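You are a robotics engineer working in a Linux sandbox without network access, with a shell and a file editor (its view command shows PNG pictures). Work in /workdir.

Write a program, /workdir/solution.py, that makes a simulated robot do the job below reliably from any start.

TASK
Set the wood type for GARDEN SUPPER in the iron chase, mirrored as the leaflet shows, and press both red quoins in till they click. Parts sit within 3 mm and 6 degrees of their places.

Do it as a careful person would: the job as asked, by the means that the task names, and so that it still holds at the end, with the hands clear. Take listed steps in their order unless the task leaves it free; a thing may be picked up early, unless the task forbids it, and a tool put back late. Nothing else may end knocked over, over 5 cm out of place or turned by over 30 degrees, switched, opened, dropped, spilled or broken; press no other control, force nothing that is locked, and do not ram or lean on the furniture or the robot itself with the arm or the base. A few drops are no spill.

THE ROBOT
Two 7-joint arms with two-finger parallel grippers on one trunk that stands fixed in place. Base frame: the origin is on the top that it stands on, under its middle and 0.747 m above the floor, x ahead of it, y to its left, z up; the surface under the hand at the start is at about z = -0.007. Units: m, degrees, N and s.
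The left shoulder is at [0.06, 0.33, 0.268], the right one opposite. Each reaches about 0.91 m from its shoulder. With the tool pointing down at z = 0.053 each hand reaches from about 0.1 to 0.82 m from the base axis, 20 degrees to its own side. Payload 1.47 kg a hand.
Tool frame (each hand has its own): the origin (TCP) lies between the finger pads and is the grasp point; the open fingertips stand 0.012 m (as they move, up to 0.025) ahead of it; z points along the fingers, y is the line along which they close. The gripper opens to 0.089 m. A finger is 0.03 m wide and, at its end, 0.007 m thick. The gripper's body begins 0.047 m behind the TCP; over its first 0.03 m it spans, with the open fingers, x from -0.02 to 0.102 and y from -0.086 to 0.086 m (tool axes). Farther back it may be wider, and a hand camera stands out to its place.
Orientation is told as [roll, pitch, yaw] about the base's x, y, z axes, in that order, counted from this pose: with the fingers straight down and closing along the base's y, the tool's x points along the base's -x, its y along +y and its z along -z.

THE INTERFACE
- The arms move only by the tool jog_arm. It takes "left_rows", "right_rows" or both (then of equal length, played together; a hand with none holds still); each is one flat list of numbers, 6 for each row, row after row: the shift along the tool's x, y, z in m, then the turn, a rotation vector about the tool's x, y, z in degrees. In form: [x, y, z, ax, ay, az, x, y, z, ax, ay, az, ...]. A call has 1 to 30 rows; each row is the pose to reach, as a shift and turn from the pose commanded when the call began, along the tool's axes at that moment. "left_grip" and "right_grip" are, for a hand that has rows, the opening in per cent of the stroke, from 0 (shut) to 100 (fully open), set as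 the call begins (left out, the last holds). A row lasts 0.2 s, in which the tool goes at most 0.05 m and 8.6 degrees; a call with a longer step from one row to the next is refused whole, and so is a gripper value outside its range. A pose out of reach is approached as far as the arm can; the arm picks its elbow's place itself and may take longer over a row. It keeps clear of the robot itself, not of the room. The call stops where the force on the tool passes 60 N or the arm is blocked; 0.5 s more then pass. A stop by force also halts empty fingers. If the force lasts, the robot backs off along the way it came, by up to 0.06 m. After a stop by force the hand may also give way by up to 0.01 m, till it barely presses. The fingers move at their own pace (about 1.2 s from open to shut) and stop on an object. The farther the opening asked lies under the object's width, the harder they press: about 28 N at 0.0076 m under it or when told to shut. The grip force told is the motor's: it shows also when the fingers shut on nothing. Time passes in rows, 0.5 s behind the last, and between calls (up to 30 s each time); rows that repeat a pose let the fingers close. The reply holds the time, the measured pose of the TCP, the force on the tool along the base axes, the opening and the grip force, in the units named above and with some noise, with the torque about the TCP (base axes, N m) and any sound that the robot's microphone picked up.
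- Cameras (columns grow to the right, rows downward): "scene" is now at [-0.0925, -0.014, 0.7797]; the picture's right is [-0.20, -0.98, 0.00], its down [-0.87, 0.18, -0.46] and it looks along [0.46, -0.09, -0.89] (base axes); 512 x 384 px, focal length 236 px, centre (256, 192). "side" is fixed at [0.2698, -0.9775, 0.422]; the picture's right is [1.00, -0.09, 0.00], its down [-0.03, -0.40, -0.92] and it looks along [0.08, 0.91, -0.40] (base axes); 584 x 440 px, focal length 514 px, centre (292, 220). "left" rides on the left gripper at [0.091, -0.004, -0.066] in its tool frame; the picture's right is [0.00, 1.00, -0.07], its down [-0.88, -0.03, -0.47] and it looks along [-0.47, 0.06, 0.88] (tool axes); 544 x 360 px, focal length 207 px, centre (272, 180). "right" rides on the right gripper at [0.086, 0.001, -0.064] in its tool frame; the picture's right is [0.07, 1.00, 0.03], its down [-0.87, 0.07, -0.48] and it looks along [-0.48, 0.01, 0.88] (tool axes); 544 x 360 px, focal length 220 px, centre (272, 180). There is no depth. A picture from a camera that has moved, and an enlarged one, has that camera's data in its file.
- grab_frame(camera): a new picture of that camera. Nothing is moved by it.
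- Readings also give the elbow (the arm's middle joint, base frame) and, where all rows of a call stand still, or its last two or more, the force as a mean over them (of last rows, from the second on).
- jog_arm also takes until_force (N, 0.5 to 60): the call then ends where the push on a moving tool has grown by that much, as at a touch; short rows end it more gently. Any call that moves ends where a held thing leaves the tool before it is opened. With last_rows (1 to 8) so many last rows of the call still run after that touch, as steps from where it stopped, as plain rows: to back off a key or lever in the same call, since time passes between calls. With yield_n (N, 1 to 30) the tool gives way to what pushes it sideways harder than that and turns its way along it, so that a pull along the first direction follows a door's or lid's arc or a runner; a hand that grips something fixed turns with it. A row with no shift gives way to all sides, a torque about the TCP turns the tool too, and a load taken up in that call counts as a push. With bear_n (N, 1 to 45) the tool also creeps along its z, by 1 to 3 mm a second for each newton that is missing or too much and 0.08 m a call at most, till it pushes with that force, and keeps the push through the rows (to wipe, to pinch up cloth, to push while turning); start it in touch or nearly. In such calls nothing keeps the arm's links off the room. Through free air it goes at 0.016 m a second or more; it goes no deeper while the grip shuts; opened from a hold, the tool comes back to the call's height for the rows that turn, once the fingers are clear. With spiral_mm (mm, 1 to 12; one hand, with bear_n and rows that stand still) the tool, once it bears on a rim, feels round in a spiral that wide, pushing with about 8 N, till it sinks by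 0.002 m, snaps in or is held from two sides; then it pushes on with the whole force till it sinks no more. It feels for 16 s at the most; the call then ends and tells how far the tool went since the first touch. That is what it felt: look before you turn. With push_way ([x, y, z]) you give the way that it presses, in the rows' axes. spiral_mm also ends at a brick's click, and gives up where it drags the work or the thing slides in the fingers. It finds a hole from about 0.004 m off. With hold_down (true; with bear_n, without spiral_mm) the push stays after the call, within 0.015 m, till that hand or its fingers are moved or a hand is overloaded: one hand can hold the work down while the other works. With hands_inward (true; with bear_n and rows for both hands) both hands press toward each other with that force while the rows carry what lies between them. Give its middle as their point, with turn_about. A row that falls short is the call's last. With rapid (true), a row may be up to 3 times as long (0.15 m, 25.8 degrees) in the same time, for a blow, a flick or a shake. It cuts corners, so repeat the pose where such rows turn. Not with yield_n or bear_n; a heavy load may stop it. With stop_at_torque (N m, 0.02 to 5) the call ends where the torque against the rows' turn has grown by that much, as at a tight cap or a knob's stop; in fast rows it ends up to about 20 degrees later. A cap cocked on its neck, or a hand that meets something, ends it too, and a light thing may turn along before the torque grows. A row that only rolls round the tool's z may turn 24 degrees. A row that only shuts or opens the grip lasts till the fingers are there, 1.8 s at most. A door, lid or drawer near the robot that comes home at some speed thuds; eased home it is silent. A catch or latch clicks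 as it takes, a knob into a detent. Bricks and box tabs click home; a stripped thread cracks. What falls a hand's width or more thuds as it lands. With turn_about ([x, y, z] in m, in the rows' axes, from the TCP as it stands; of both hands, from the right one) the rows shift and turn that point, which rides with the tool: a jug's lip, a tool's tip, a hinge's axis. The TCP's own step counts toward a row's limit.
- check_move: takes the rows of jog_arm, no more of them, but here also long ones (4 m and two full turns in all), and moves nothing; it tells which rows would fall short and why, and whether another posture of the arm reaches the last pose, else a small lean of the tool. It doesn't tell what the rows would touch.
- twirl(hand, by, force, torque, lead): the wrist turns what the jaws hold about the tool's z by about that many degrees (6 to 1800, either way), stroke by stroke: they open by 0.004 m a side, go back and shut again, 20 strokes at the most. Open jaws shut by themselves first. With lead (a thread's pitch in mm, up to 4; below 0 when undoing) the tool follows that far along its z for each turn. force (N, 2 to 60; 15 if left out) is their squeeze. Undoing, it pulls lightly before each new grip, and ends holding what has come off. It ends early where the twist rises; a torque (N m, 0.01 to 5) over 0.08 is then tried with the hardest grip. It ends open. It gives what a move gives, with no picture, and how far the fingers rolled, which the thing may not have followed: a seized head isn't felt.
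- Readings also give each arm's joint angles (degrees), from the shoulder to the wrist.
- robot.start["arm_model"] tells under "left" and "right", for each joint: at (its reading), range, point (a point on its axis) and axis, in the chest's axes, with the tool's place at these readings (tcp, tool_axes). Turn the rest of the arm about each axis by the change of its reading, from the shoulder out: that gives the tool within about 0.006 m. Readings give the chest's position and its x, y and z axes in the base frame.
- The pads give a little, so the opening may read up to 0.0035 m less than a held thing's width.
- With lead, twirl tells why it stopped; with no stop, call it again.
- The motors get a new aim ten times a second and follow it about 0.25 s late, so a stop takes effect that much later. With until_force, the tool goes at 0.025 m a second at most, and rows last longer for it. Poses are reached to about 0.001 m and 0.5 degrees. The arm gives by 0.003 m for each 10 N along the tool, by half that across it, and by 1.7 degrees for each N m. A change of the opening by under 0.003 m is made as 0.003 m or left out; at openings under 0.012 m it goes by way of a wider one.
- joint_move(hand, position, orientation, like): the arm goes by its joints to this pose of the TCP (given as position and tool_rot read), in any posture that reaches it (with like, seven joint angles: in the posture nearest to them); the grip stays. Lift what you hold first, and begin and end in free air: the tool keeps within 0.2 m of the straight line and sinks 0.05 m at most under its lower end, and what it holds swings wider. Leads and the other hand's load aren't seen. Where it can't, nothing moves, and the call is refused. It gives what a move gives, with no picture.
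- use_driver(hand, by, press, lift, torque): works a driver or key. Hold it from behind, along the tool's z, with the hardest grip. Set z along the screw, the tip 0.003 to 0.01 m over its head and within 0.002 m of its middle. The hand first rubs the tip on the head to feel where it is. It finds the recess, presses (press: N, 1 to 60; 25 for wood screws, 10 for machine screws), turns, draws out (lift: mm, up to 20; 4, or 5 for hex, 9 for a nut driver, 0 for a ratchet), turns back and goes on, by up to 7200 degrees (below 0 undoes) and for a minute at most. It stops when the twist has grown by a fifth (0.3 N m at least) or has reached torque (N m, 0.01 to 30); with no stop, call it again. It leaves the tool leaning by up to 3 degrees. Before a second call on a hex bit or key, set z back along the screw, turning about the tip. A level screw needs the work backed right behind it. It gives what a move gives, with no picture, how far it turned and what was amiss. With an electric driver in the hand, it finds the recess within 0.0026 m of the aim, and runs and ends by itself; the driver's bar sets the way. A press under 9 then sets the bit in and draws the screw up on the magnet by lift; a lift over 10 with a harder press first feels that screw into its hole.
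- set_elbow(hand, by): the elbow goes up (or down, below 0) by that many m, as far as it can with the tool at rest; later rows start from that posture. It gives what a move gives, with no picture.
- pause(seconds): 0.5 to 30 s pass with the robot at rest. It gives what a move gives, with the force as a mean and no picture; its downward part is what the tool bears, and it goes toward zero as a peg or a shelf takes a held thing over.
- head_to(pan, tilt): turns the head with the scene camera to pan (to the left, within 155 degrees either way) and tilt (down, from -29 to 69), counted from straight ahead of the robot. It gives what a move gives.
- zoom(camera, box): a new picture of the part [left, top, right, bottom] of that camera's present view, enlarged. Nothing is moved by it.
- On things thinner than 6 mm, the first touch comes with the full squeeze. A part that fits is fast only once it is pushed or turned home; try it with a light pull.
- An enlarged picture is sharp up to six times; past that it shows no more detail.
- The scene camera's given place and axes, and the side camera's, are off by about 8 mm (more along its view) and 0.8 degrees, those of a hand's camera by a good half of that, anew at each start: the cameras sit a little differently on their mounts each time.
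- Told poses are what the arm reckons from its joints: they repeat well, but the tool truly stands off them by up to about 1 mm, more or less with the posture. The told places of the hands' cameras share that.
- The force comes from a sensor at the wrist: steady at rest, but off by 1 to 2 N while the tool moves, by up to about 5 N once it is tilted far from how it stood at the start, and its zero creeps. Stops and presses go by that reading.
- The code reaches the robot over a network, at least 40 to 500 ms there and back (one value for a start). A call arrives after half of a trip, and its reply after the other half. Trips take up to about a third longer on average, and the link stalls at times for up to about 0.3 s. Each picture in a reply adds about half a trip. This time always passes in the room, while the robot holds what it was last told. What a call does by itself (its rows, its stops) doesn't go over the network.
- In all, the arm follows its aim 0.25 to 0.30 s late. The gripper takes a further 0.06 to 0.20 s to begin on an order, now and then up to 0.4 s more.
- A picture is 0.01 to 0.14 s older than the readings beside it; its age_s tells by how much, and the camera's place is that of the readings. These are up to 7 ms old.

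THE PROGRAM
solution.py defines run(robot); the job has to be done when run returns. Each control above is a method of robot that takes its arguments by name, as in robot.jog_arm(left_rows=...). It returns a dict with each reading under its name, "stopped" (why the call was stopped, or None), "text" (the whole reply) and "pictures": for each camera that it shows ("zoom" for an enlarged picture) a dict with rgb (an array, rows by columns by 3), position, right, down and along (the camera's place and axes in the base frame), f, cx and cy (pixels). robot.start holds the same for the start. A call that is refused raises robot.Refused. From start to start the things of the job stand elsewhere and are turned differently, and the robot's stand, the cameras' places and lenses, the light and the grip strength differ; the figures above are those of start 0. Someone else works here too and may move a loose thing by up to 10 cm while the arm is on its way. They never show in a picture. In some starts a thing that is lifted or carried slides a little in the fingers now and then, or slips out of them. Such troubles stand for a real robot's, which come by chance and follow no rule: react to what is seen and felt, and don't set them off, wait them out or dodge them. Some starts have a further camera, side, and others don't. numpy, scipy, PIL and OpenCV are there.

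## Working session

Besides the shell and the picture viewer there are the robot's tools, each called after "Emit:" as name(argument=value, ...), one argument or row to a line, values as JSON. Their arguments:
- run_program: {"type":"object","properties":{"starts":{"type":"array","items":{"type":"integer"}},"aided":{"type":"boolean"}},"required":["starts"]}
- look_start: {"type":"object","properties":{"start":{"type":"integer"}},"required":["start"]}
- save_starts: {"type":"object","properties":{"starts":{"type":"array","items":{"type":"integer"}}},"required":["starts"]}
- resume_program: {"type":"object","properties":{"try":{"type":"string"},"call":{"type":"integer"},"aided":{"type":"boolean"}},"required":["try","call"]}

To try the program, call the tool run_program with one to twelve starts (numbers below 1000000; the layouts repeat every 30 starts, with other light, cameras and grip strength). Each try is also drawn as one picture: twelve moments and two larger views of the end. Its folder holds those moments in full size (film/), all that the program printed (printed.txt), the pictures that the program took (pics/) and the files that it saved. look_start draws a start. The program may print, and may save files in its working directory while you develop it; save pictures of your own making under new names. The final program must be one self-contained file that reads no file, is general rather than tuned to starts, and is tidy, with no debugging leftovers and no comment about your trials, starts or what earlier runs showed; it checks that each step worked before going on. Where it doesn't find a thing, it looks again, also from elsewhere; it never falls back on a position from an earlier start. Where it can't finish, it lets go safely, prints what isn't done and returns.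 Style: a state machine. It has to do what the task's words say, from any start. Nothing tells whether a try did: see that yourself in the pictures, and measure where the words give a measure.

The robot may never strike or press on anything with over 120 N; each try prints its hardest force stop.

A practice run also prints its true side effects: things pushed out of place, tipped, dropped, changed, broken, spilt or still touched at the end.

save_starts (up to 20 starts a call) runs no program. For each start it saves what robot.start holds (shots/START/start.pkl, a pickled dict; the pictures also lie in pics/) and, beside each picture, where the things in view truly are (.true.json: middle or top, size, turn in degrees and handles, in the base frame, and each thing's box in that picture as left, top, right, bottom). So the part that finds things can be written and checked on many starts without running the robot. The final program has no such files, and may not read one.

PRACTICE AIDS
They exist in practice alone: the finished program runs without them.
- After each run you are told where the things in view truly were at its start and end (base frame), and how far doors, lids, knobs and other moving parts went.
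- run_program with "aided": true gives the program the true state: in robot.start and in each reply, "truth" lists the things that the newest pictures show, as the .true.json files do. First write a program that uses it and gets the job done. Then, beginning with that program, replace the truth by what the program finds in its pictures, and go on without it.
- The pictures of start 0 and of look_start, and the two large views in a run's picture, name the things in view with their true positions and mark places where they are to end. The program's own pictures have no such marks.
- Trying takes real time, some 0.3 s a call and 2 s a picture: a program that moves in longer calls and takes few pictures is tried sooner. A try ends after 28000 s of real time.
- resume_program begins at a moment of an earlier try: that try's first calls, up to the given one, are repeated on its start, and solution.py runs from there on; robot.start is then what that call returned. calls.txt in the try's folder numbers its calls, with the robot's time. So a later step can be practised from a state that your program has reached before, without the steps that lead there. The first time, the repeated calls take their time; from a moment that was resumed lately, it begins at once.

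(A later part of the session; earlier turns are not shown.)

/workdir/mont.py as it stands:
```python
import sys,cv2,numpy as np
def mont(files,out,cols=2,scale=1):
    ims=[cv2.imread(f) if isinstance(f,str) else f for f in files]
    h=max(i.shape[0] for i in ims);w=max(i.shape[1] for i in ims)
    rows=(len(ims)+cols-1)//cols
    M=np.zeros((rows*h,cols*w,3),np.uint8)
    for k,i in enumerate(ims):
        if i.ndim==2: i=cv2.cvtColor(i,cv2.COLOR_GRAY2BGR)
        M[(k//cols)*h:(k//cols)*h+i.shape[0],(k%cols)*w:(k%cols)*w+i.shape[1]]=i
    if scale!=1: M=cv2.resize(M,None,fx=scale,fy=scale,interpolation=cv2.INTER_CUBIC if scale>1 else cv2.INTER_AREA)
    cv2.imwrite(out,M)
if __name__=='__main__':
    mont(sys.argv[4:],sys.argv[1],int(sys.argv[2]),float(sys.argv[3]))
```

View /workdir/runs/043_start163/film.png

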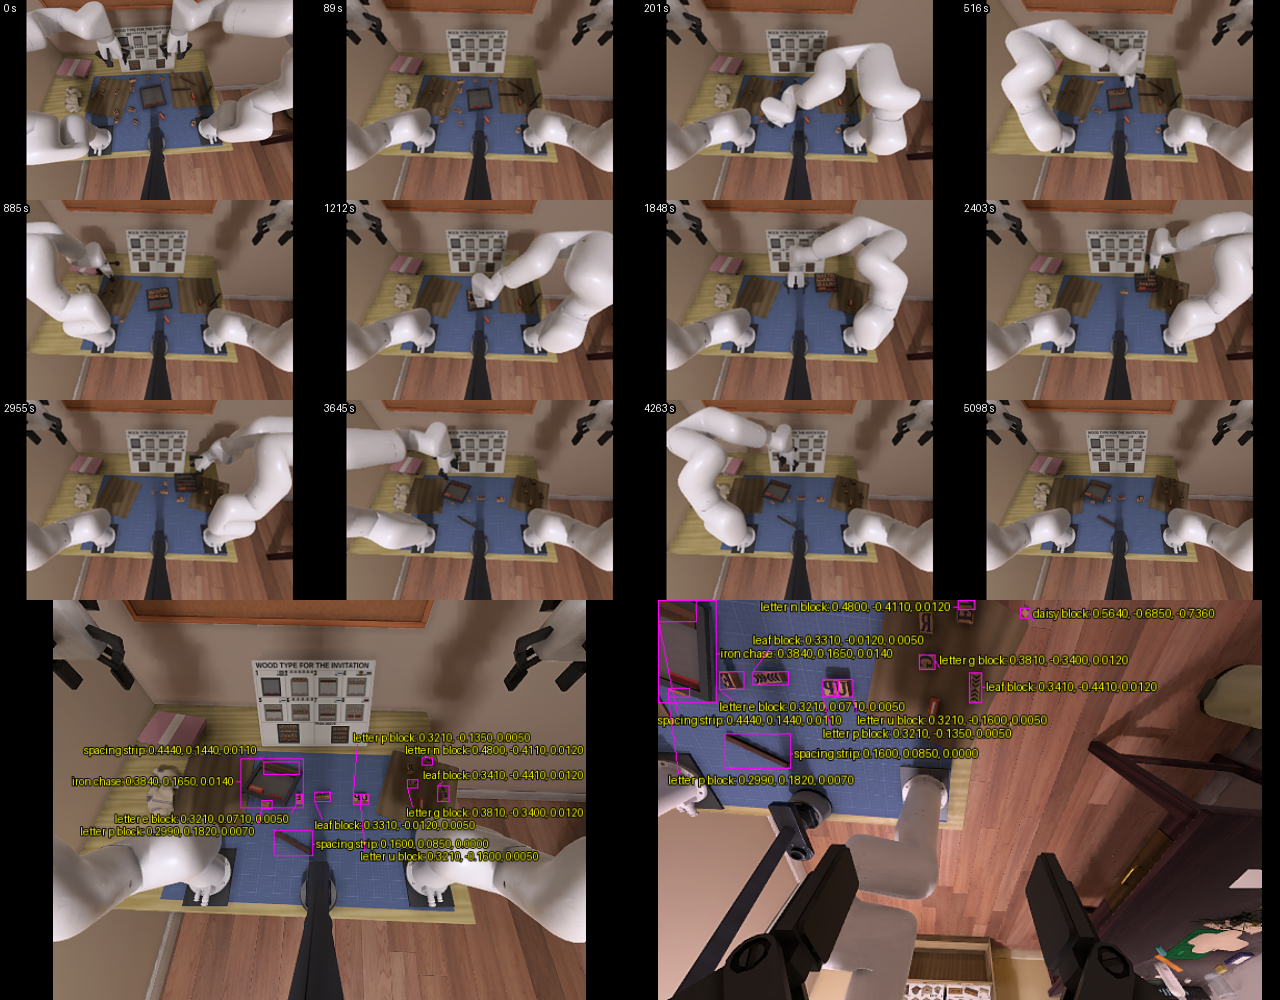

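```bash
cd /workdir && ls runs/043_start163 runs/043_start163/film && ls runs/043_start163/pics | wc -l && head -c 1500 runs/043_start163/calls.txt; echo; grep -n -i "stop\|heard\|thud" runs/043_start163/calls.txt | cut -c1-220 | head -40
```

```text
runs/043_start163:
calls.txt
film
film.png
pics
printed.txt
solution.py

runs/043_start163/film:
00_0s.png
01_89s.png
02_201s.png
03_516s.png
04_885s.png
05_1212s.png
06_1848s.png
07_2403s.png
08_2955s.png
09_3645s.png
10_4263s.png
11_5098s.png
1414
1 0.1 s grab_frame
2 0.3 s grab_frame
3 3.7 s joint_move
4 7.2 s joint_move
5 8.4 s head_to
6 8.5 s grab_frame
7 8.7 s zoom
8 9.0 s grab_frame
9 12.6 s joint_move
10 12.7 s zoom
11 14.2 s joint_move
12 14.3 s zoom
13 17.4 s joint_move
14 17.6 s zoom
15 20.1 s joint_move
16 20.3 s zoom
17 24.0 s joint_move
18 24.1 s zoom
19 25.8 s joint_move
20 25.9 s zoom
21 32.5 s joint_move
22 36.3 s joint_move
23 36.4 s zoom
24 38.0 s joint_move
25 38.1 s zoom
26 41.5 s joint_move
27 41.7 s zoom
28 44.1 s joint_move
29 44.2 s zoom
30 47.9 s joint_move
31 48.0 s zoom
32 49.7 s joint_move
33 49.8 s zoom
34 55.3 s joint_move
35 55.5 s zoom
36 55.9 s zoom
37 57.6 s zoom
38 57.8 s zoom
39 62.9 s zoom
40 67.2 s zoom
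41 72.0 s zoom
42 75.8 s zoom
43 78.1 s zoom
44 84.1 s zoom
45 89.2 s zoom
46 98.0 s zoom
47 103.4 s zoom
48 106.2 s zoom
49 111.6 s zoom
50 118.3 s zoom
51 126.2 s zoom
52 131.2 s zoom
53 137.0 s joint_move
54 137.1 s zoom
55 139.3 s joint_move
56 139.4 s zoom
57 146.1 s joint_move
58 146.2 s check_move
59 147.9 s jog_arm
60 150.6 s jog_arm
61 152.1 s jog_arm
62 153.3 s jog_arm
63 158.9 s joint_move
64 160.0 s jog_arm
65 160.1 s zoom
66 160.3 s zoom
67 163.7 s jog_arm
68 166.1 s jog_arm
69 167.0 s jog_arm
70 168.6 s jog_arm
71 170.7 s jog_arm
72 172.3 s jog_arm
73 172.4 s zoom
74 174.1 s joint_move
75 174.2 s zoom
76 180.6 s joint_move
77 180.7 s zoom
78 188.1 s joint_move
79 190.3 s joint_move
80 193.6 s joint_move
81 195.6 s joint_move
82 195.7 s check_move
83 197.2 s jog_arm
84 2
```

```bash
cd /workdir && awk '$2>1150 && $2<1750' runs/043_start163/calls.txt | awk '{printf "%s:%s:%s ", $1,int($2),substr($4,1,5)} END{print ""}' | fold -w 200; cat dev/pm.py; ls runs/043_start163/pics | sed -n '1,6p'
```

```text
587:1150:joint 588:1151:check 589:1152:jog_a 590:1155:jog_a 591:1156:jog_a 592:1157:jog_a 593:1160:joint 594:1161:jog_a 595:1161:zoom 596:1161:zoom 597:1164:jog_a 598:1166:jog_a 599:1167:jog_a 600:116
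9:jog_a 601:1170:jog_a 602:1172:jog_a 603:1174:jog_a 604:1174:zoom 605:1176:joint 606:1177:zoom 607:1182:joint 608:1182:zoom 609:1182:zoom 610:1186:jog_a 611:1188:joint 612:1189:jog_a 613:1191:jog_a 6
14:1193:jog_a 615:1195:jog_a 616:1197:jog_a 617:1198:jog_a 618:1200:jog_a 619:1201:joint 620:1202:jog_a 621:1204:jog_a 622:1206:jog_a 623:1208:jog_a 624:1210:jog_a 625:1212:jog_a 626:1213:jog_a 627:12
14:joint 628:1216:jog_a 629:1218:jog_a 630:1220:jog_a 631:1221:jog_a 632:1224:jog_a 633:1225:jog_a 634:1227:jog_a 635:1229:jog_a 636:1235:joint 637:1235:zoom 638:1237:joint 639:1237:zoom 640:1237:zoom
 641:1240:jog_a 642:1247:joint 643:1248:jog_a 644:1248:zoom 645:1249:jog_a 646:1252:joint 647:1252:zoom 648:1259:joint 649:1262:joint 650:1262:zoom 651:1265:joint 652:1265:zoom 653:1273:joint 654:1273
:zoom 655:1275:jog_a 656:1277:joint 657:1278:zoom 658:1282:joint 659:1282:zoom 660:1292:joint 661:1296:joint 662:1296:zoom 663:1306:joint 664:1309:joint 665:1309:zoom 666:1318:joint 667:1321:joint 668
:1321:zoom 669:1333:joint 670:1333:zoom 671:1336:joint 672:1336:zoom 673:1341:joint 674:1341:zoom 675:1350:joint 676:1350:zoom 677:1353:joint 678:1353:zoom 679:1360:joint 680:1360:zoom 681:1362:joint 
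682:1362:zoom 683:1370:joint 684:1371:check 685:1372:jog_a 686:1375:jog_a 687:1377:jog_a 688:1378:jog_a 689:1379:jog_a 690:1381:joint 691:1382:jog_a 692:1382:zoom 693:1383:zoom 694:1384:jog_a 695:1386
:joint 696:1386:zoom 697:1389:joint 698:1390:jog_a 699:1394:jog_a 700:1397:jog_a 701:1397:jog_a 702:1400:jog_a 703:1401:jog_a 704:1403:jog_a 705:1405:jog_a 706:1405:zoom 707:1407:jog_a 708:1408:joint 
709:1409:jog_a 710:1411:jog_a 711:1413:jog_a 712:1414:jog_a 713:1417:jog_a 714:1418:jog_a 715:1420:jog_a 716:1421:jog_a 717:1423:jog_a 718:1425:joint 719:1425:zoom 720:1427:joint 721:1427:zoom 722:142
7:zoom 723:1430:joint 724:1430:zoom 725:1431:joint 726:1431:zoom 727:1441:joint 728:1441:check 729:1442:jog_a 730:1445:jog_a 731:1446:jog_a 732:1448:jog_a 733:1449:jog_a 734:1454:joint 735:1456:jog_a 
736:1456:zoom 737:1456:zoom 738:1458:jog_a 739:1460:jog_a 740:1463:jog_a 741:1464:jog_a 742:1465:jog_a 743:1467:jog_a 744:1468:jog_a 745:1469:zoom 746:1471:jog_a 747:1473:joint 748:1474:jog_a 749:1478
:jog_a 750:1482:jog_a 751:1482:jog_a 752:1484:jog_a 753:1484:joint 754:1486:jog_a 755:1489:jog_a 756:1495:jog_a 757:1496:jog_a 758:1497:joint 759:1498:jog_a 760:1502:jog_a 761:1507:jog_a 762:1509:jog_
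a 763:1511:jog_a 764:1515:joint 765:1515:check 766:1517:jog_a 767:1520:jog_a 768:1520:jog_a 769:1522:jog_a 770:1524:jog_a 771:1525:jog_a 772:1526:jog_a 773:1527:joint 774:1527:zoom 775:1529:joint 776:
1529:zoom 777:1546:joint 778:1546:check 779:1547:jog_a 780:1550:jog_a 781:1552:jog_a 782:1553:jog_a 783:1555:joint 784:1556:jog_a 785:1557:check 786:1559:jog_a 787:1560:jog_a 788:1561:joint 789:1562:j
og_a 790:1562:check 791:1564:jog_a 792:1566:jog_a 793:1569:joint 794:1569:zoom 795:1579:joint 796:1579:zoom 797:1580:joint 798:1580:zoom 799:1591:joint 800:1591:zoom 801:1601:joint 802:1601:zoom 803:1
603:joint 804:1603:zoom 805:1612:joint 806:1613:zoom 807:1619:joint 808:1619:zoom 809:1620:zoom 810:1622:joint 811:1622:zoom 812:1627:joint 813:1628:zoom 814:1633:joint 815:1634:zoom 816:1642:zoom 817
:1645:jog_a 818:1651:joint 819:1652:jog_a 820:1657:jog_a 821:1660:jog_a 822:1662:jog_a 823:1663:joint 824:1664:jog_a 825:1668:jog_a 826:1672:jog_a 827:1674:jog_a 828:1675:joint 829:1676:jog_a 830:1680
:jog_a 831:1686:jog_a 832:1687:jog_a 833:1689:jog_a 834:1697:joint 835:1697:check 836:1698:jog_a 837:1701:jog_a 838:1703:jog_a 839:1705:jog_a 840:1708:joint 841:1709:jog_a 842:1709:check 843:1710:jog_
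a 844:1712:jog_a 845:1713:joint 846:1715:jog_a 847:1715:check 848:1717:jog_a 849:1718:jog_a 850:1720:joint 851:1720:zoom 852:1729:joint 853:1729:zoom 854:1731:joint 855:1731:zoom 856:1739:joint 857:17
39:zoom 858:1742:joint 859:1742:zoom 860:1747:joint 861:1747:zoom 862:1749:joint 863:1749:zoom 864:1749:zoom 
import sys,cv2,glob,os,numpy as np
sys.path.insert(0,'/workdir')
from mont import mont
d,cols,w=sys.argv[1],int(sys.argv[2]),int(sys.argv[3])
ids=[]
for a in sys.argv[4:]:
    if '-' in a: lo,hi=map(int,a.split('-')); ids+=range(lo,hi+1)
    else: ids.append(int(a))
ims=[]
for i in ids:
    f=glob.glob(f'{d}/pics/{i:03d}_zoom.png')
    if not f: continue
    im=cv2.imread(f[0]); s=min(w/im.shape[1],w*.7/im.shape[0]); im=cv2.resize(im,None,fx=s,fy=s,interpolation=cv2.INTER_AREA)
    im=(255*(im/255.)**.7).astype(np.uint8)
    cv2.putText(im,str(i),(3,14),0,.5,(0,255,255),1); ims.append(im)
mont(ims,'/tmp/m.png',cols)
000_left.json
000_left.png
000_right.json
000_right.png
000_scene.json
000_scene.png
```

```bash
cd /workdir && wc -l src/*.py && cat src/h_job.py
```

```text
   137 src/a_base.py
   232 src/b_shapes.py
   341 src/c_view.py
   349 src/d_find.py
   236 src/e_arm.py
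   319 src/f_room.py
   190 src/g_plan.py
   781 src/h_job.py
  2585 total


# ---------------------------------------------------------------- the job

MOST_ATTEMPTS = 70                      # looks and grasps, for one slot
TOUCH = {"step": 1 * MM, "until_force": 2.5}
LOWER = {"step": 3 * MM, "until_force": 4}
RELEASE = 3.6 * MM                      # by which the fingers open inside the chase
SIDE_GAP = 3.5 * MM                     # that a part keeps from its neighbours on its way down
CALIBRATION_VIEWS = ((90, 0.17, 0, 0), (90, 0.24, 25, 0.08), (180, 0.24, 0, 0.12), (180, 0.24, 0, -0.12),
                     (-90, 0.17, 0, 0), (-90, 0.24, 25, -0.08))  # turn, height, lean, shift sideways


class CannotFinish(Exception):
    """The job can't go on."""


class Slipped(Exception):
    """The held part has left the fingers."""


class Job:
    """A state machine: each state is a method that returns the next state, or None at the end."""

    def __init__(self, robot):
        self.link = Link(robot)
        self.arms = [Arm(self.link, name) for name in ("left", "right")]
        self.bench = Bench(self.arms)
        self.scene = self.overview = None
        self.slot = self.part = self.grasp = None
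        self.holding = self.disturbed = False
        self.failed_grasps, self.false_sightings = [], []
        self.searches = iter(())

    def run(self):
        state = self.prepare
        try:
            while state:
                try:
                    state = state()
                except Slipped:
                    state = self.recover
        except Exception as reason:  # whatever ends the job, the hands have to let go
            print(f"Stopped: {reason}")
            self.let_go()
        self.bench.park_all()
        self.report()

    # ------------------------------------------------------------ states: getting to know the bench

    def prepare(self):
        """Finds the chase and its size, and calibrates the cameras on it."""
        bench = self.bench
        bench.park_all()
        self.link.call("head_to", pan=0, tilt=62)
        self.scene = Camera(self.link, "scene")
        bench.chase = self.spot_chase()
        leaflet = find_leaflet(self.scene.whole(), bench.chase, bench.table)
        bench.set_backdrop(leaflet)
        sizes = [self.calibrate_hand(arm) for arm in self.arms]
        bench.chase_shape = ChaseShape(float(np.mean(sizes)))
        bench.table = bench.chase[2, 3] - bench.chase_shape.floor
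        bench.slots = lay_out(bench.scale)
        bench.park_all()
        self.calibrate_scene()
        if leaflet:
            view = self.scene.close_up(leaflet.grown(0.04).corners())
            bench.set_backdrop(find_leaflet(view, bench.chase, bench.table) or leaflet)
        self.survey()
        return self.choose

    def choose(self):
        """Picks the next slot and the likeliest sighting of a part for it; what lies loose in the chase comes first."""
        bench, strays = self.bench, self.bench.strays()
        if self.disturbed:
            return self.check_forme
        slot = next((slot for slot in bench.slots if slot.filled is None), None)
        if slot is None:
            return self.review
        if slot is not self.slot:
            self.slot, self.failed_grasps, self.searches = slot, [], self.ways_to_search()
        self.part = best_of(part for part in strays or bench.loose if part.kind == slot.kind) or best_of(strays)
        self.disturbed = bool(strays)
        return self.inspect if self.part else self.search

    def search(self):
        """Looks for a missing part in the next way that is left."""
        way = next(self.searches, None)
        if way is None:
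            raise CannotFinish(f"no part found for {self.slot}")
        way()
        return self.choose

    def inspect(self):
        """Takes a close look at the part; one that has fallen into its slot stays there."""
        bench, slot = self.bench, self.slot
        self.count_attempt()
        part = self.part = self.look_closely(self.part)
        strays = bench.strays()
        if part not in strays:
            return self.choose if part is None or part.kind != slot.kind or strays or self.disturbed else self.plan
        if part.kind == slot.kind and part.faced and slot.takes(inv(bench.chase) @ part.pose):
            bench.loose.remove(part)
            slot.filled = placed(slot.pose, (*(inv(bench.chase) @ part.pose)[:2, 3], slot.pose[2, 3]))
            return self.check_part
        return self.plan

    def plan(self):
        """Decides how to take the part."""
        self.count_attempt()
        self.grasp = choose_grasp(self.bench, self.part, self.slot, self.failed_grasps)
        return self.pick if self.grasp else self.make_room

    def count_attempt(self):
        self.slot.attempts += 1
        if self.slot.attempts > MOST_ATTEMPTS:
            raise CannotFinish(f"too many attempts at {self.slot}")

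    def make_room(self):
        """Moves away the nearest neighbour of a part that can't be taken."""
        bench = self.bench
        others = [part for part in bench.loose if part is not self.part and part.credible]
        for other in sorted(others, key=lambda other: other.box.distance(self.part.pose[:3, 3]))[:5]:
            other = self.look_closely(other)
            if other is None:
                return self.choose
            self.grasp = moving_grasp(bench, other, self.failed_grasps)
            if self.grasp:
                self.part = other
                return self.pick
        raise CannotFinish(f"no way to take the part for {self.slot}")

    # ------------------------------------------------------------ states: handling

    def pick(self):
        """Brings the fingers down round the part, as far as they go, and shuts them."""
        grasp, arm = self.grasp, self.grasp.arm
        tool, above = grasp.tool, grasp.tool @ shift(z=-0.05)
        self.failed_grasps.append((arm, tool))
        if not (self.bench.travel(arm, above) and arm.reaches(tool)):
            return self.plan
        arm.set_opening(grasp.opening)
        if arm.move(tool, step=5 * MM, until_force=4):
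            arm.move(arm.aim @ shift(z=-0.5 * MM))
        grasp.grip = grasp.grip @ shift(z=(inv(tool) @ arm.pose)[2, 3])
        if grasp.depth > LEAST_DEPTH / 2 and self.shut_on_part():
            self.failed_grasps.pop()
            return self.lift
        arm.set_opening(grasp.opening)
        arm.move(above)
        arm.set_opening(STROKE)
        return self.inspect

    def shut_on_part(self):
        """Shuts the fingers and returns whether they hold the part well; a strip on its narrow side is taken higher."""
        grasp, arm, half = self.grasp, self.grasp.arm, self.grasp.shape.half
        if not arm.shut_on(grasp.width):
            return False
        if grasp.shape.kind == "strip" and arm.opening < half[1] + half[2] and arm.pose[2, 2] < -0.99:
            arm.set_opening(grasp.opening)
            arm.move(shift(z=-14 * MM) @ arm.aim, **TOUCH)
            arm.move(shift(z=2 * half[1] - LEAST_DEPTH) @ arm.pose)
            self.grasp = tipping_grasp(grasp)
            return arm.shut_on(self.grasp.width)
        return grasp.rest is not None or arm.opening < grasp.width + 1.5 * MM

    def lift(self):
        arm, self.holding, self.link.slipped = self.grasp.arm, True, False
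        self.bench.loose.remove(self.part)
        arm.move(shift(z=0.02) @ arm.aim @ shift(z=-0.025), step=0.015)
        self.check_hold()
        return self.carry if self.grasp.rest is None else self.put_aside

    def carry(self):
        """Brings the part over its slot, and sees how it sits in the fingers and where the chase is."""
        grasp, arm = self.grasp, self.grasp.arm
        arrived = self.bench.travel(arm, self.tool_at(SIDE_GAP, -SIDE_GAP, 0.036), grasp.load)
        self.check_hold()
        if not (arrived and self.measure_grip()):
            self.failed_grasps.append((arm, grasp.tool))
            return self.put_aside
        before = self.bench.chase
        tracked = self.track_chase(arm)
        self.check_hold()
        if not tracked or apart(before, self.bench.chase) > 0.01:
            self.disturbed = True
            return self.put_aside
        return {"strip": self.set_strip, "quoin": self.set_quoin}.get(self.slot.kind, self.set_block)

    def put_aside(self):
        """Puts the held part down on a free spot, to take it anew from there."""
        bench, grasp, arm, tried = self.bench, self.grasp, self.grasp.arm, []
        if grasp.rest is None:
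            grasp.rest = np.eye(4)
        for pose in resting_places(bench, grasp, self.overview):
            if sum(apart(pose, other) < 0.03 for other in tried) > 1:
                continue
            tried.append(pose)
            tool = pose @ grasp.grip
            arrived = bench.travel(arm, shift(z=0.035) @ tool, grasp.load) and arm.reaches(tool)
            self.check_hold()
            if arrived and not arm.move(shift(z=9 * MM) @ tool, **LOWER):
                arm.move(shift(z=-20 * MM) @ tool, **TOUCH)
                self.check_hold()
                self.part = Part(grasp.shape, arm.pose @ inv(grasp.grip), 1.0, grasp.part.faced)
                bench.loose.append(self.part)
                self.release(RELEASE if grasp.shape.kind == "strip" else 12 * MM)
                return self.inspect
        raise CannotFinish("no free spot to put a part down")

    def recover(self):
        """Looks for a part that has slipped out: under the hand, then farther and farther off, then in the chase."""
        bench, arm, shape = self.bench, self.grasp.arm, self.grasp.shape
        self.holding, self.disturbed = False, True
        under = (arm.pose @ inv(self.grasp.grip))[:2, 3]
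        arm.move(shift(z=0.04) @ arm.aim, step=0.01)
        arm.set_opening(STROKE)
        for point in (under, *bench.spots(under)[:6], bench.chase[:2, 3]):
            if self.look_for(shape, point):
                break
        return self.choose

    def set_block(self):
        """Lowers a block beside its place and slides it up to its neighbour; a row's last one slides over the wall."""
        slot, arm = self.slot, self.grasp.arm
        low = max(1.2 * MM, slot.rim + 1 * MM - self.fingertips()[:, 2].min())
        height = self.bench.chase_shape.height + 2.5 * MM if slot.ends_row else low
        gap = -SIDE_GAP if slot.row else -2 * MM
        neighbour = self.bench.slots[self.bench.slots.index(slot) - 1]
        beside = SIDE_GAP + (max(0, (neighbour.filled - neighbour.pose)[0, 3]) if slot.column else 0)
        if not self.lower(beside, gap, height):
            return self.back_out
        x = self.slide_left(gap, max(height, self.held_offset()[2] + 0.3 * MM))
        for ease in (0.9 * MM, 0.2 * MM, 1.6 * MM):
            arm.move(self.tool_at(x + ease * (1 if slot.ends_row else 0.5), gap, height))
            if not slot.ends_row or self.lower(x + ease, gap, low):
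                return self.leave_part()
        return self.back_out

    def set_strip(self):
        """Dips one end of a strip in and up to the wall, then lowers the other, a finger's room off the row."""
        slot, arm, wall = self.slot, self.grasp.arm, self.bench.chase_shape.height
        by_wall = slot.row == len(ROWS) - 2
        gap = -16.3 * MM * self.bench.scale if by_wall else -RIB_THICKNESS - 2 * SIDE_GAP
        low = wall + 0.8 * MM - self.fingertips()[:, 2].min() if by_wall else 1 * MM
        x = self.feel_for_wall(gap, wall, pitch=-5)
        for ease in () if x is None else (1.1 * MM, 0.4 * MM, 1.8 * MM):
            arm.move(self.tool_at(x + ease, gap, wall, -5))
            stopped = arm.move(self.tool_at(x + ease, gap, max(low, 4 * MM)), self.tool_at(x + ease, gap, low), **TOUCH)
            self.check_hold()
            if not stopped or self.held_offset()[2] < wall - 3.5 * MM:
                return self.leave_part()
        return self.back_out

    def set_quoin(self):
        """Lowers a quoin between the last strip and the wall, and pushes it as hard as the grip allows."""
        arm = self.grasp.arm
        for y in np.array([0.6, -0.3, 1.5, -1.2, 2.4]) * MM:
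            arm.move(self.tool_at(0, y, self.slot.rim + 4 * MM), **LOWER)
            if self.lower(0, y, 4 * MM):
                break
            arm.move(shift(z=3 * MM) @ arm.aim)
        else:
            return self.back_out
        heard = len(self.link.sounds)
        arm.move(self.tool_at(0, y, -8 * MM), step=1 * MM, until_force=14)
        arm.move(shift(z=-0.5 * MM) @ arm.pose)
        state = self.leave_part()
        self.slot.clicked = self.clicked_since(heard)
        return state

    def back_out(self):
        """Lifts a part that would not go in."""
        arm, self.disturbed = self.grasp.arm, True
        arm.move(shift(z=0.035) @ arm.aim, step=0.01)
        self.check_hold()
        return self.put_aside

    def check_part(self):
        """Sees that the part stands where it was left."""
        slot, bench = self.slot, self.bench
        around = slot.shape.bounds.grown(0.015).moved(bench.chase @ slot.filled)
        view = bench.at_work[0].camera.close_up(around.corners())
        if not self.stands(slot, [view], slot.filled):
            self.take_back(slot)
            return self.inspect
        if slot.kind == "quoin":
            return self.choose if slot.clicked else self.press_quoin
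        if slot.kind == "strip":
            return self.close_up_row
        return self.check_forme if slot.ends_row else self.choose

    def check_forme(self):
        """Sees where the set blocks are. Any that have slid are pushed back; from a lost one on, all is set anew."""
        bench, filled, front = self.bench, self.bench.filled(), self.bench.front_row()
        views = self.views_of(*bench.slots)
        lost = [slot for slot in filled if slot.shape.relief and not self.find_in_lane(slot, views)]
        bench.drag_strips()
        bench.loose = [part for part in bench.loose if bench.has_room_for(part)]
        self.disturbed = False
        if not filled or bench.strays() or front[0].kind == "quoin":
            return self.choose
        slid = min(slot.lag for slot in filled) < -2 * SIDE_GAP
        pushes_askew = front[0].row > 0 and front[-1].pose[0, 3] + front[-1].shape.half[0] < 10 * MM
        if lost or (slid and pushes_askew):
            for slot in filled[filled.index((lost or front)[0]):]:
                self.take_back(slot)
            return self.choose
        if front[0].kind == "strip":
            front[0].filled = shift(y=-bench.room_left()) @ front[0].pose
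        last_letters = front[-1].ends_row and front[0].row == len(ROWS) - 3
        return self.close_up_row if slid or last_letters or front[0].kind == "strip" else self.choose

    def close_up_row(self):
        """Pushes the newest row, and all behind it, up to the far wall, and feels and sees that it is there."""
< truncated lines 325-514 >
...parts(views, ground, bench.scale, strips) if part.score > 0.6])
            near = [part for part in seen
                    if apart(part.pose, expected.pose) < (0.05 if part.kind == expected.kind else 0.012)]
            if near:
                return self.turn_up(min(near, key=lambda part: apart(part.pose, expected.pose)))
        self.false_sightings.append(expected)
        return None

    def look_for(self, shape, point):
        """A part of that shape near a point where none was known, as close views show it; or None."""
        for part in sorted(self.look_around(point), key=lambda part: -part.score):
            found = part.kind == shape.kind and self.look_at(part)
            if found:
                return found
        return self.look_for_tumbled(shape, shift(*point), 0.095) if shape.relief else None

    def grounds_near(self, pose, radius=0.02):
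        """The levels on which a part that near to a pose can lie."""
        bench = self.bench
        near = bench.chase_shape.bounds.moved(bench.chase).distance(pose[:3, 3]) < radius
        return [bench.table] + [bench.chase[2, 3] + height for height in (0, 10 * MM, 20 * MM)] * int(near)

    def side_views(self, pose, margin):
        """Slanting views of a place from four sides."""
        spot = Box(levelled(pose), (0.02, 0.02, 0))
        for quarter in range(4):
            way = apply(turn(z=yaw_of(pose) + 90 + 90 * quarter), (0.13, 0, 0.15))
            view = self.bench.look(self.bench.arms_for(pose[:3, 3]), spot, way, margin)
            if view:
                yield view

    def turn_up(self, part):
        """Settles on which face a quoin lies, and squares up a part that is all but level."""
        if part.kind == "quoin" and not part.faced:
            faces = [part.pose @ turn(x=angle) for angle in (0, 90, 180, 270)]
            views = list(self.side_views(part.pose, 0.04))
            seen = best_of(fit_part(views, part.shape, face, 2.5 * MM, (3, 3, 3, 5, 5, 5))
                           for face in faces if any(stripe_seen(view, part.shape, face) for view in views))
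            part.pose, part.faced = (seen.pose, True) if seen else (min(faces, key=lambda face: face[2, 2]), False)
        frame = resting_frames(part.pose)[0]
        lying = part.box.reframed(frame)
        if 2 * abs(lying.pose[2, :2]) @ lying.half[:2] < 4.2 * MM:
            part.pose = levelled(part.pose @ frame) @ inv(frame)
        return part

    def look_for_tumbled(self, shape, pose, radius):
        """A block that lies on any face that near to a pose, or None; a doubtful find is looked at from other sides."""
        bench = self.bench
        for _ in range(2):
            pose = placed(pose, (*pose[:2, 3], bench.table + 0.012))
            views = list(self.side_views(pose, radius + 0.02))
            grounds = sorted({*self.grounds_near(pose, radius), bench.table + 6 * MM, bench.table + 14 * MM})
            part = len(views) > 1 and find_tumbled(views, shape, pose[:2, 3], radius, grounds, bench.things()[1:])
            if not part or part.score < 0.58:
                break
            if part.credible:
                return next(map(self.turn_up, self.note([part])), None)
            pose, radius = placed(turn(z=yaw_of(pose) + 45), part.pose[:3, 3]), 0.03
        return None

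    def views_of(self, *slots):
        """Two close-ups of these slots; the chase's pose is brought up to date."""
        corners = np.vstack([slot.shape.bounds.moved(pose).corners()
                             for slot in slots for pose in (slot.pose, slot.filled) if pose is not None])
        views = self.view_pair(Box.between(corners.min(axis=0), corners.max(axis=0)).moved(self.bench.chase), 0.012)
        if views and not self.track_chase(self.bench.at_work[0]) and self.disturbed:
            self.bench.park_all()
            self.bench.chase = self.spot_chase()
        return views

    def find_in_lane(self, slot, views):
        """Whether a set block stands where it was, or has only slid to or from the seats; its place is noted."""
        if self.sits(slot, views, slot.filled):
            return True
        offsets = grid(np.arange(-3, 4, 1.5) * MM, np.arange(2 * MM, -self.bench.room_left() - 0.01, -1.5 * MM))
        guess = max((shift(*offset) @ slot.pose for offset in offsets),
                    key=lambda pose: sum(glyph_match(view, slot.shape, self.bench.chase @ pose) for view in views))
        return self.sits(slot, views, guess) or self.sits(slot, self.views_of(slot), slot.filled)

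    def stands(self, slot, views, where):
        """Whether these views, or else new ones, show a slot's part at that pose in the chase."""
        return self.sits(slot, views, where) or self.sits(slot, self.views_of(slot), where)

    def sits(self, slot, views, where):
        """Whether the views show a slot's part at that pose in the chase; if so, its place is noted."""
        if not views:
            return False
        may_lag = slot.kind == "strip" and slot in self.bench.front_row()
        rival = self.fit_set_part(slot, views, shift(y=-5 * MM) @ where).score - 0.15 if may_lag else 0
        for guess in (where, shift(-1.5 * MM, 1.5 * MM) @ where):
            seen = self.fit_set_part(slot, views, guess)
            roll, pitch, yaw = rotvec(inv(where) @ seen.pose)
            near = abs(seen.pose - where)[:3, 3].max() < 3 * MM and abs(yaw) < 6 and np.hypot(roll, pitch) < 9
            if near and seen.score > max(rival, 0.6 if slot.shape.relief else 0.4):
                slot.filled = placed(where, (*seen.pose[:2, 3], where[2, 3]))
                return True
        return False

    def perched_end(self, slot, views):
        """The side, -1 or 1, on which the views show a strip's end lying on the wall; 0 if they show none."""
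        if not views or slot.kind != "strip":
            return 0
        rests = [shift(6 * MM * side, 0, 5 * MM * abs(side)) @ turn(y=-4 * side) for side in (0, -1, 1)]
        fits = [self.fit_set_part(slot, views, slot.pose @ rest) for rest in rests]
        raised = [fit for fit in fits if (fit.pose - slot.pose)[2, 3] > 3 * MM]
        best = max(fits, key=lambda fit: fit.score - 0.15 * (fit in raised))
        return np.sign(best.pose[2, 0]) if best in raised else 0

    def fit_set_part(self, slot, views, guess):
        """A slot's part, fitted to the views from that pose in the chase."""
        bench = self.bench
        loose = (3, 3, 2, 0 if slot.kind == "strip" else 2, 2, 4) if len(views) > 1 else (3, 3, 0, 0, 0, 4)
        screens = [box.grown(-0.5 * MM) for box in bench.chase_shape.walls + bench.contents(without=slot)]
        return fit_part([view.told_from(bench.chase) for view in views], slot.shape, guess, 2.5 * MM, loose, screens)

    def measure_grip(self):
        """Sees how the part sits in the fingers; returns whether it can be set from that grip."""
        grasp, arm, slot = self.grasp, self.grasp.arm, self.slot
        view = arm.camera.close_up(grasp.load.grown(0.012).moved(arm.pose).corners()).told_from(arm.pose)
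        meant, fits = inv(grasp.grip), []
        for x, z, pitch in sorted(grid((0, -4, 4, -8, 8), (0, -3, 3), (0, -8, 8)), key=norm):
            guess = shift(x * MM, 0, z * MM + 0.02) @ turn(y=pitch) @ shift(z=-0.02) @ meant
            fits.append(fit_part([view], grasp.shape, guess, 3 * MM, (4, 1, 3, 1, 6, 1)))
            if fits[-1].score > 0.78:
                break
        seen = max(fits, key=lambda fit: fit.score - 0.012 * norm((fit.pose - meant)[:3, 3]) / MM)
        if seen.score < 0.5:
            return False
        if slot.kind == "strip":  # seen along its length, its height and pitch are only half to be trusted
            seen.pose = between(shift((seen.pose - meant)[0, 3]) @ meant, seen.pose, 0.5)
        grasp.grip = inv(seen.pose)
        tips = self.fingertips()
        overhang = slot.column > 0 and slot.shape.relief and tips[:, 0].min() < 0.5 * MM - slot.shape.half[0]
        too_deep = tips[:, 2].min() < slot.rim - {"strip": 6.5 * MM, "quoin": 2 * MM}.get(slot.kind, 2.5 * MM)
        return not overhang and not too_deep and grasp.grip[2, 2] < -np.cos(np.radians(10))

    # ------------------------------------------------------------ moving in the chase

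    def tool_at(self, x, y, z, pitch=0.0):
        """The tool's pose that holds the part that far off its slot."""
        return self.bench.chase @ shift(x, y, z) @ self.slot.pose @ turn(y=pitch) @ self.grasp.grip

    def held_offset(self):
        """How far the held part is off its slot."""
        return (inv(self.bench.chase) @ self.grasp.arm.pose @ inv(self.grasp.grip) - self.slot.pose)[:3, 3]

    def fingertips(self):
        """The corners of the fingertips, from the middle of the held part's foot."""
        return self.grasp.fingertips + (0, 0, self.grasp.shape.half[2])

    def check_hold(self):
        arm = self.grasp.arm
        if self.link.slipped or not arm.squeezes or arm.opening < self.grasp.width - 4 * MM:
            raise Slipped

    def lower(self, x, y, z, pitch=0.0):
        """Lowers the held part straight down to that offset from its slot; returns whether it got there."""
        arm = self.grasp.arm
        arm.move(self.tool_at(x, y, self.held_offset()[2], pitch), self.tool_at(x, y, z, pitch), **LOWER)
        self.check_hold()
        return self.held_offset()[2] < z + 2.5 * MM

    def slide_left(self, y, z, pitch=0.0, doubt=1.5 * MM):
        """Slides the held part left till it touches, once more and higher if that comes early; returns its offset."""
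        arm = self.grasp.arm
        for lift in (0, 1.2 * MM):
            if lift:
                arm.move(self.tool_at(self.held_offset()[0] + 1 * MM, y, z + lift, pitch))
            arm.move(self.tool_at(-4 * MM - doubt, y, z + lift, pitch), **TOUCH)
            self.check_hold()
            if self.held_offset()[0] < doubt:
                break
        return self.held_offset()[0]

    def feel_for_wall(self, y, z, pitch):
        """Slides the held strip's dipped end up to the wall, deeper if it passes over; returns its offset, or None."""
        for _ in range(3):
            if not self.lower(2 * SIDE_GAP, y, z, pitch):
                break
            x = self.slide_left(y, z, pitch, doubt=4 * MM)
            if x > -6 * MM:
                return x
            self.grasp.arm.move(self.tool_at(2 * SIDE_GAP, y, z, pitch), step=3 * MM)
            self.grasp.grip = inv(shift(z=2.5 * MM) @ turn(y=2)) @ self.grasp.grip
        return None

    def release(self, by):
        """Opens the fingers by that much and draws the hand back."""
        arm, self.holding = self.grasp.arm, False
        arm.set_opening(arm.opening + by)
        arm.move(arm.aim @ shift(z=-0.02), shift(z=0.02) @ arm.aim @ shift(z=-0.03), step=0.008)
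        arm.set_opening(STROKE)

    def leave_part(self):
        x, y, _ = self.held_offset()
        self.slot.filled = shift(max(x, -2 * MM), y) @ self.slot.pose
        self.release(RELEASE)
        return self.check_part

    def take_back(self, slot):
        """Counts a slot's part as loose again."""
        self.part = Part(slot.shape, self.bench.chase @ slot.filled, 1.0)
        self.bench.loose.append(self.part)
        slot.filled, self.disturbed = None, True

    def point_at(self, arm, point):
        """Brings the shut fingertips over a point of the chase, broad side to the rows; returns the pose there."""
        poses = [self.bench.chase @ shift(*point) @ turn(z=yaw) @ DOWN @ shift(z=-tip_length(2 * MM))
                 for yaw in (0, 180)]
        if arm.opening > 5 * MM:
            arm.set_opening(2 * MM)
        for pose in sorted(poses, key=lambda pose: angle_between(pose, arm.pose)):
            if self.bench.travel(arm, placed(pose, (*pose[:2, 3], self.bench.chase[2, 3] + 0.06))):
                return pose
        raise CannotFinish("the hand does not get over the chase")

    def push(self, arm, slots):
        """Pushes these slots' parts away from the seats with a fingertip; returns whether they went all the way."""
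        way, middle = self.bench.chase[:3, 1], slots[0].pose[1, 3]
        behind = slots[0].shape.half[1] + (SHUT_TIP if slots[0].kind == "strip" else RIB_THICKNESS)
        widest = self.bench.chase_shape.inner[0] - FINGER_HALF_WIDTH - 3 * MM
        x = np.clip(np.mean([slot.filled[0, 3] for slot in slots]), -widest, widest)
        start = min(slot.filled[1, 3] for slot in slots) - 6 * MM
        tool = self.point_at(arm, (x, start - behind, 7 * MM))
        if arm.move(shift(z=7 * MM) @ tool, **LOWER) or arm.move(tool, step=1 * MM, until_force=1.5):
            arm.move(shift(z=0.4 * MM) @ arm.aim)
        home = shift(*way * (middle - start)) @ arm.aim
        for _ in range(2):
            if not arm.move(shift(*way * -3 * MM) @ home, step=2 * MM, until_force=5):
                break
        arm.move(shift(*way * 3 * MM) @ home, **TOUCH)
        arrived = (home - arm.pose)[:3, 3] @ way < 4 * MM
        arm.move(shift(*way * -5 * MM) @ arm.aim, step=2 * MM)
        arm.move(shift(z=0.04) @ arm.aim, step=0.01)
        return arrived

    def push_off_wall(self, arm, slot, side):
        """Pushes a strip lengthwise till its end on that side drops from the wall into the chase."""
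        shape, out = self.bench.chase_shape, self.bench.chase[:3, 0] * side
        x = side * (shape.outer[0] + FINGER_HALF_WIDTH)
        tool = self.point_at(arm, (x, slot.pose[1, 3] - 3 * MM, shape.height + 4 * MM))
        if not arm.move(tool, **LOWER):
            arm.move(shift(*out * -(WALL * shape.scale + 3 * MM)) @ tool, **TOUCH)
        arm.move(shift(*out * 3 * MM) @ arm.aim, step=2 * MM)
        arm.move(shift(z=0.04) @ arm.aim, step=0.01)
        arm.set_opening(STROKE)

    def clicked_since(self, count):
        """Whether the last telling sound since so many were heard was a catch taking."""
        telling = re.findall("snap|click|pop", " ".join(self.link.sounds[count:]))
        return bool(telling) and telling[-1] != "pop"

    # ------------------------------------------------------------ ending

    def let_go(self):
        """Puts down what is held."""
        if self.holding:
            try:
                self.put_aside()
            except Slipped:
                pass
            except CannotFinish:
                self.grasp.arm.move(shift(z=-0.15) @ self.grasp.arm.aim, **LOWER)
                self.release(RELEASE)

    def report(self):
        slots = self.bench.slots
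        undone = [f"{slot} is not in its place" for slot in slots if slot.filled is None]
        undone += [f"{slot} has not clicked" for slot in slots if slot.kind == "quoin" and not slot.clicked]
        if undone or not slots:
            print("Not done: " + ("; ".join(undone) or "no type is set"))
        else:
            print("Done: the type is set and both quoins have clicked.")


def run(robot):
    Job(robot).run()
```

```bash
cd /workdir && sed -n 322,516p src/h_job.py
```

```text
            groups = [group for group in groups if set(group) & set(loose)]
            short = [slot for group in groups if not self.push(arm, group) for slot in group]
            arm.set_opening(STROKE)
            for slot in () if short else bench.filled()[:-len(row)]:
                slot.filled = slot.pose
            views = self.views_of(*row)
            side = self.perched_end(row[0], views)
            if side:
                self.push_off_wall(bench.at_work[0], row[0], side)
                continue
            loose = [slot for slot in row
                     if (slot in short and slot.kind == "strip") or not self.stands(slot, views, slot.pose)]
            if not loose:
                return self.choose
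        for slot in row[row.index(loose[0]):]:
            self.take_back(slot)
        return self.choose

    def press_quoin(self):
        """Presses on the quoin with the shut fingers till it clicks."""
        slot, arm = self.slot, self.bench.at_work[0]
        for force in (25, 40, 48):
            heard, top = len(self.link.sounds), apply(slot.pose, (0, -2 * MM, slot.shape.half[2]))
            tool = self.point_at(arm, top + (0, 0, 12 * MM))
            arm.move(shift(z=-16 * MM) @ tool, **TOUCH)
            arm.move(shift(z=-22 * MM) @ arm.aim, step=1 * MM, until_force=force)
            arm.move(shift(z=0.03) @ tool, step=0.01)
            if self.clicked_since(heard):
                slot.clicked = True
                break
        arm.set_opening(STROKE)
        if slot.clicked:
            return self.choose
        self.take_back(slot)
        return self.plan

    def review(self):
        """Looks over the finished forme."""
        for row in range(len(ROWS)):
            slots = [slot for slot in self.bench.slots if slot.row == row]
            views = self.views_of(*slots)
            for slot in slots:
                if not self.stands(slot, views, slot.pose):
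                    slot.filled = None
        return None

    # ------------------------------------------------------------ looking

    def spot_chase(self):
        """The chase's rough pose, from the scene camera."""
        level = self.bench.table + 3 * MM
        for x, y in itertools.product((0.32, 0.2, 0.45), (0, -0.15, 0.15, -0.3, 0.3)):
            view = self.scene.close_up(Box(shift(x, y), (0.18, 0.22, 0)).corners())
            pose = find_chase(view, self.bench.chase_shape, level, self.bench.contents())
            if pose is not None:
                return placed(levelled(pose), view.on_level(view.project(pose[:3, 3]), level))
        raise CannotFinish("the chase was not found")

    def calibrate_hand(self, arm):
        """Sets the mount of a hand's camera and the chase's pose from views of the chase; returns its size."""
        bench = self.bench
        for _ in range(3):
            views = []
            for yaw, height, lean, aside in CALIBRATION_VIEWS:
                pose = turn(z=yaw_of(bench.chase) + 90 + yaw) @ DOWN @ turn(y=lean)
                camera = pose @ arm.camera.on_carrier
                eye = bench.chase[:3, 3] + camera[:3, 2] * (0.7, 0.7, 1) * height / camera[2, 2] + pose[:3, 1] * aside
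                pose = placed(pose, eye - camera[:3, 3])
                if bench.clearance(pose, hand_spheres(arm.opening), bench.fixtures) > 0.03 and bench.travel(arm, pose):
                    views.append(arm.camera.close_up(Box(bench.chase, (0.115, 0.115, 0.01)).corners()))
            found = calibrate(views, bench.chase_shape, bench.chase[2, 3])
            if found and found[2] > 0.7:
                bench.chase, size, _, arm.camera.mount = found
                return size
            bench.park_all()
            bench.chase = self.spot_chase()
        raise CannotFinish(f"the {arm.name} camera does not show the chase clearly")

    def calibrate_scene(self):
        bench = self.bench
        view = self.scene.close_up(Box(bench.chase, (0.13, 0.13, 0)).corners())
        seen = find_chase(view, bench.chase_shape, bench.chase[2, 3])
        if seen is not None:
            view.mount = inv(view.told) @ shift(*(bench.chase - seen)[:3, 3]) @ view.told
            fit_edges([view], bench.chase_shape, bench.chase, 3 * MM, (0, 0, 0, 0, 0, 0.2, 0, 8, 8, 12, 0.8, 0.8, 0.8))
            self.scene.mount = view.mount

    def track_chase(self, arm):
        """Updates the chase's pose from a hand's camera, in doubt from higher up; returns whether it was seen."""
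        bench, load, start = self.bench, self.grasp.load if self.holding else None, inv(self.bench.chase) @ arm.aim

        def fitted(method, margin):
            view = arm.camera.close_up(bench.chase_shape.bounds.grown((margin, margin, 0)).moved(bench.chase).corners())
            view.screens += [load.grown(2 * MM).moved(arm.pose)] if load else []
            return method(view, bench.chase_shape, bench.chase, bench.contents())

        pose, share = fitted(follow_chase, 0.015)
        high = placed(levelled(arm.aim @ DOWN) @ DOWN, bench.chase[:3, 3] + (0, 0, 0.2))
        raised = share < 0.82 and bench.travel(arm, high, load)
        if raised:
            found, share = fitted(search_chase, 0.08)
            pose = pose if apart(pose, found) < 1.5 * MM else found
        if share < 0.5:
            return False
        bench.chase = levelled(pose)
        return not (raised and load) or bench.travel(arm, bench.chase @ start, load)

    def note(self, parts):
        """Enters sightings of loose parts in place of older ones; returns those that can be real."""
        bench = self.bench
        parts = [part for part in parts if bench.has_room_for(part)]
        bench.loose = parts + [old for old in bench.loose if not any(old.coincides(new) for new in parts)]
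        return parts

    def note_glimpses(self, parts):
        """Enters sightings from a single view, but not the chase's seats or what has twice proved false."""
        bench = self.bench
        seats = Box(bench.chase @ shift(y=SEAT[1] * bench.scale), (0.06, 0.025, 1))
        return self.note([part for part in parts if (part.shape.relief or seats.distance(part.pose[:3, 3]) > 0) and sum(
            part.kind == other.kind and apart(part.pose, other.pose) < 0.015 for other in self.false_sightings) < 2])

    def survey(self):
        """Looks over the whole bench with the scene camera."""
        bench, parts = self.bench, []
        bench.park_all()
        self.overview = self.scene.close_up(Box(shift(0.33), (0.22, 0.5, 0)).corners())
        for x, y in itertools.product((0.07, 0.27, 0.48), (0.4, 0.16, -0.08, -0.32, -0.54)):
            view = self.scene.close_up(Box(shift(x, y), (0.135, 0.17, 0)).corners())
            parts += find_parts([view], bench.table, bench.scale)
        self.false_sightings = []
        self.note_glimpses(distinct(parts))

    def ways_to_search(self):
        """First what the arms hide from the scene camera, then that camera again, then all the bench by hand."""
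        hidden = [arm.shoulder[:2] + (x, y * arm.side)
                  for x, y in ((0.14, 0), (0.1, 0.15), (0.04, -0.14)) for arm in self.arms]
        everywhere = self.bench.spots(self.bench.chase[:2, 3])
        for point in filter(self.bench.covers, hidden):
            yield partial(self.look_around, point)
        yield self.survey
        for point in everywhere:
            yield partial(self.look_around, point)
        for point in everywhere if self.slot.shape.relief else ():
            yield partial(self.look_for_tumbled, self.slot.shape, shift(*point), 0.095)

    def look_around(self, point):
        """Looks down on the surroundings of a point with a hand's camera; returns the sightings that are new."""
        bench, known = self.bench, self.bench.loose
        spot = Box(shift(*point[:2], bench.table), (0.02, 0.02, 0))
        view = bench.look(bench.arms_for(spot.pose[:3, 3]), spot, (0, 0, 0.28), 0.15)
        found = find_parts([view], bench.table, bench.scale) if view else []
        return [part for part in self.note_glimpses([part for part in found if part.credible])
                if not any(old.kind == part.kind and old.credible and old.coincides(part) for old in known)]

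    def view_pair(self, box, margin):
        """Two close-ups of a box: from either side of its x axis or, where no hand gets there, from other sides."""
        across, arms = levelled(box.pose)[:3, 1] * 0.06, self.bench.arms_for(box.pose[:3, 3])
        sides = sorted((across, -across), key=lambda way: norm(box.pose[:3, 3] + way - arms[0].pose[:3, 3]))
        views = []
        for way in sides + [apply(turn(z=yaw), (0.13, 0, 0)) for yaw in sorted(range(-180, 180, 45), key=abs)]:
            view = self.bench.look(arms, box, way + (0, 0, 0.17), margin)
            if view and all(norm(view.eye - other.eye) > 0.04 for other in views):
                views.append(view)
            if len(views) == 2:
                break
        return views

    def look_closely(self, expected):
        """The part at a sighting, or where it has gone from there; None if there is none."""
        part = self.look_at(expected)
        if part is None and expected.credible:
            return self.look_for(expected.shape, expected.pose[:2, 3])
        return part

    def look_at(self, expected):
        """The part at a sighting, as close views show it; None if nothing is there."""
        bench = self.bench
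        bench.loose = [part for part in bench.loose if part is not expected]
        if expected.shape.relief and expected.pose[2, 2] < 0.8:
            return self.look_for_tumbled(expected.shape, expected.pose @ resting_frames(expected.pose)[0], 0.02)
        views = self.view_pair(expected.box, 0.04)
        strips = [expected.pose] * (expected.kind == "strip")
        for ground in self.grounds_near(expected.pose) if len(views) == 2 else ():
            seen = self.note([part for part in find_parts(views, ground, bench.scale, strips) if part.score > 0.6])
            near = [part for part in seen
                    if apart(part.pose, expected.pose) < (0.05 if part.kind == expected.kind else 0.012)]
            if near:
                return self.turn_up(min(near, key=lambda part: apart(part.pose, expected.pose)))
        self.false_sightings.append(expected)
        return None

    def look_for(self, shape, point):
        """A part of that shape near a point where none was known, as close views show it; or None."""
        for part in sorted(self.look_around(point), key=lambda part: -part.score):
            found = part.kind == shape.kind and self.look_at(part)
```

```bash
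cd /workdir && python3 dev/pm.py runs/043_start163 4 400 570-662
```

```text
(no output)
```

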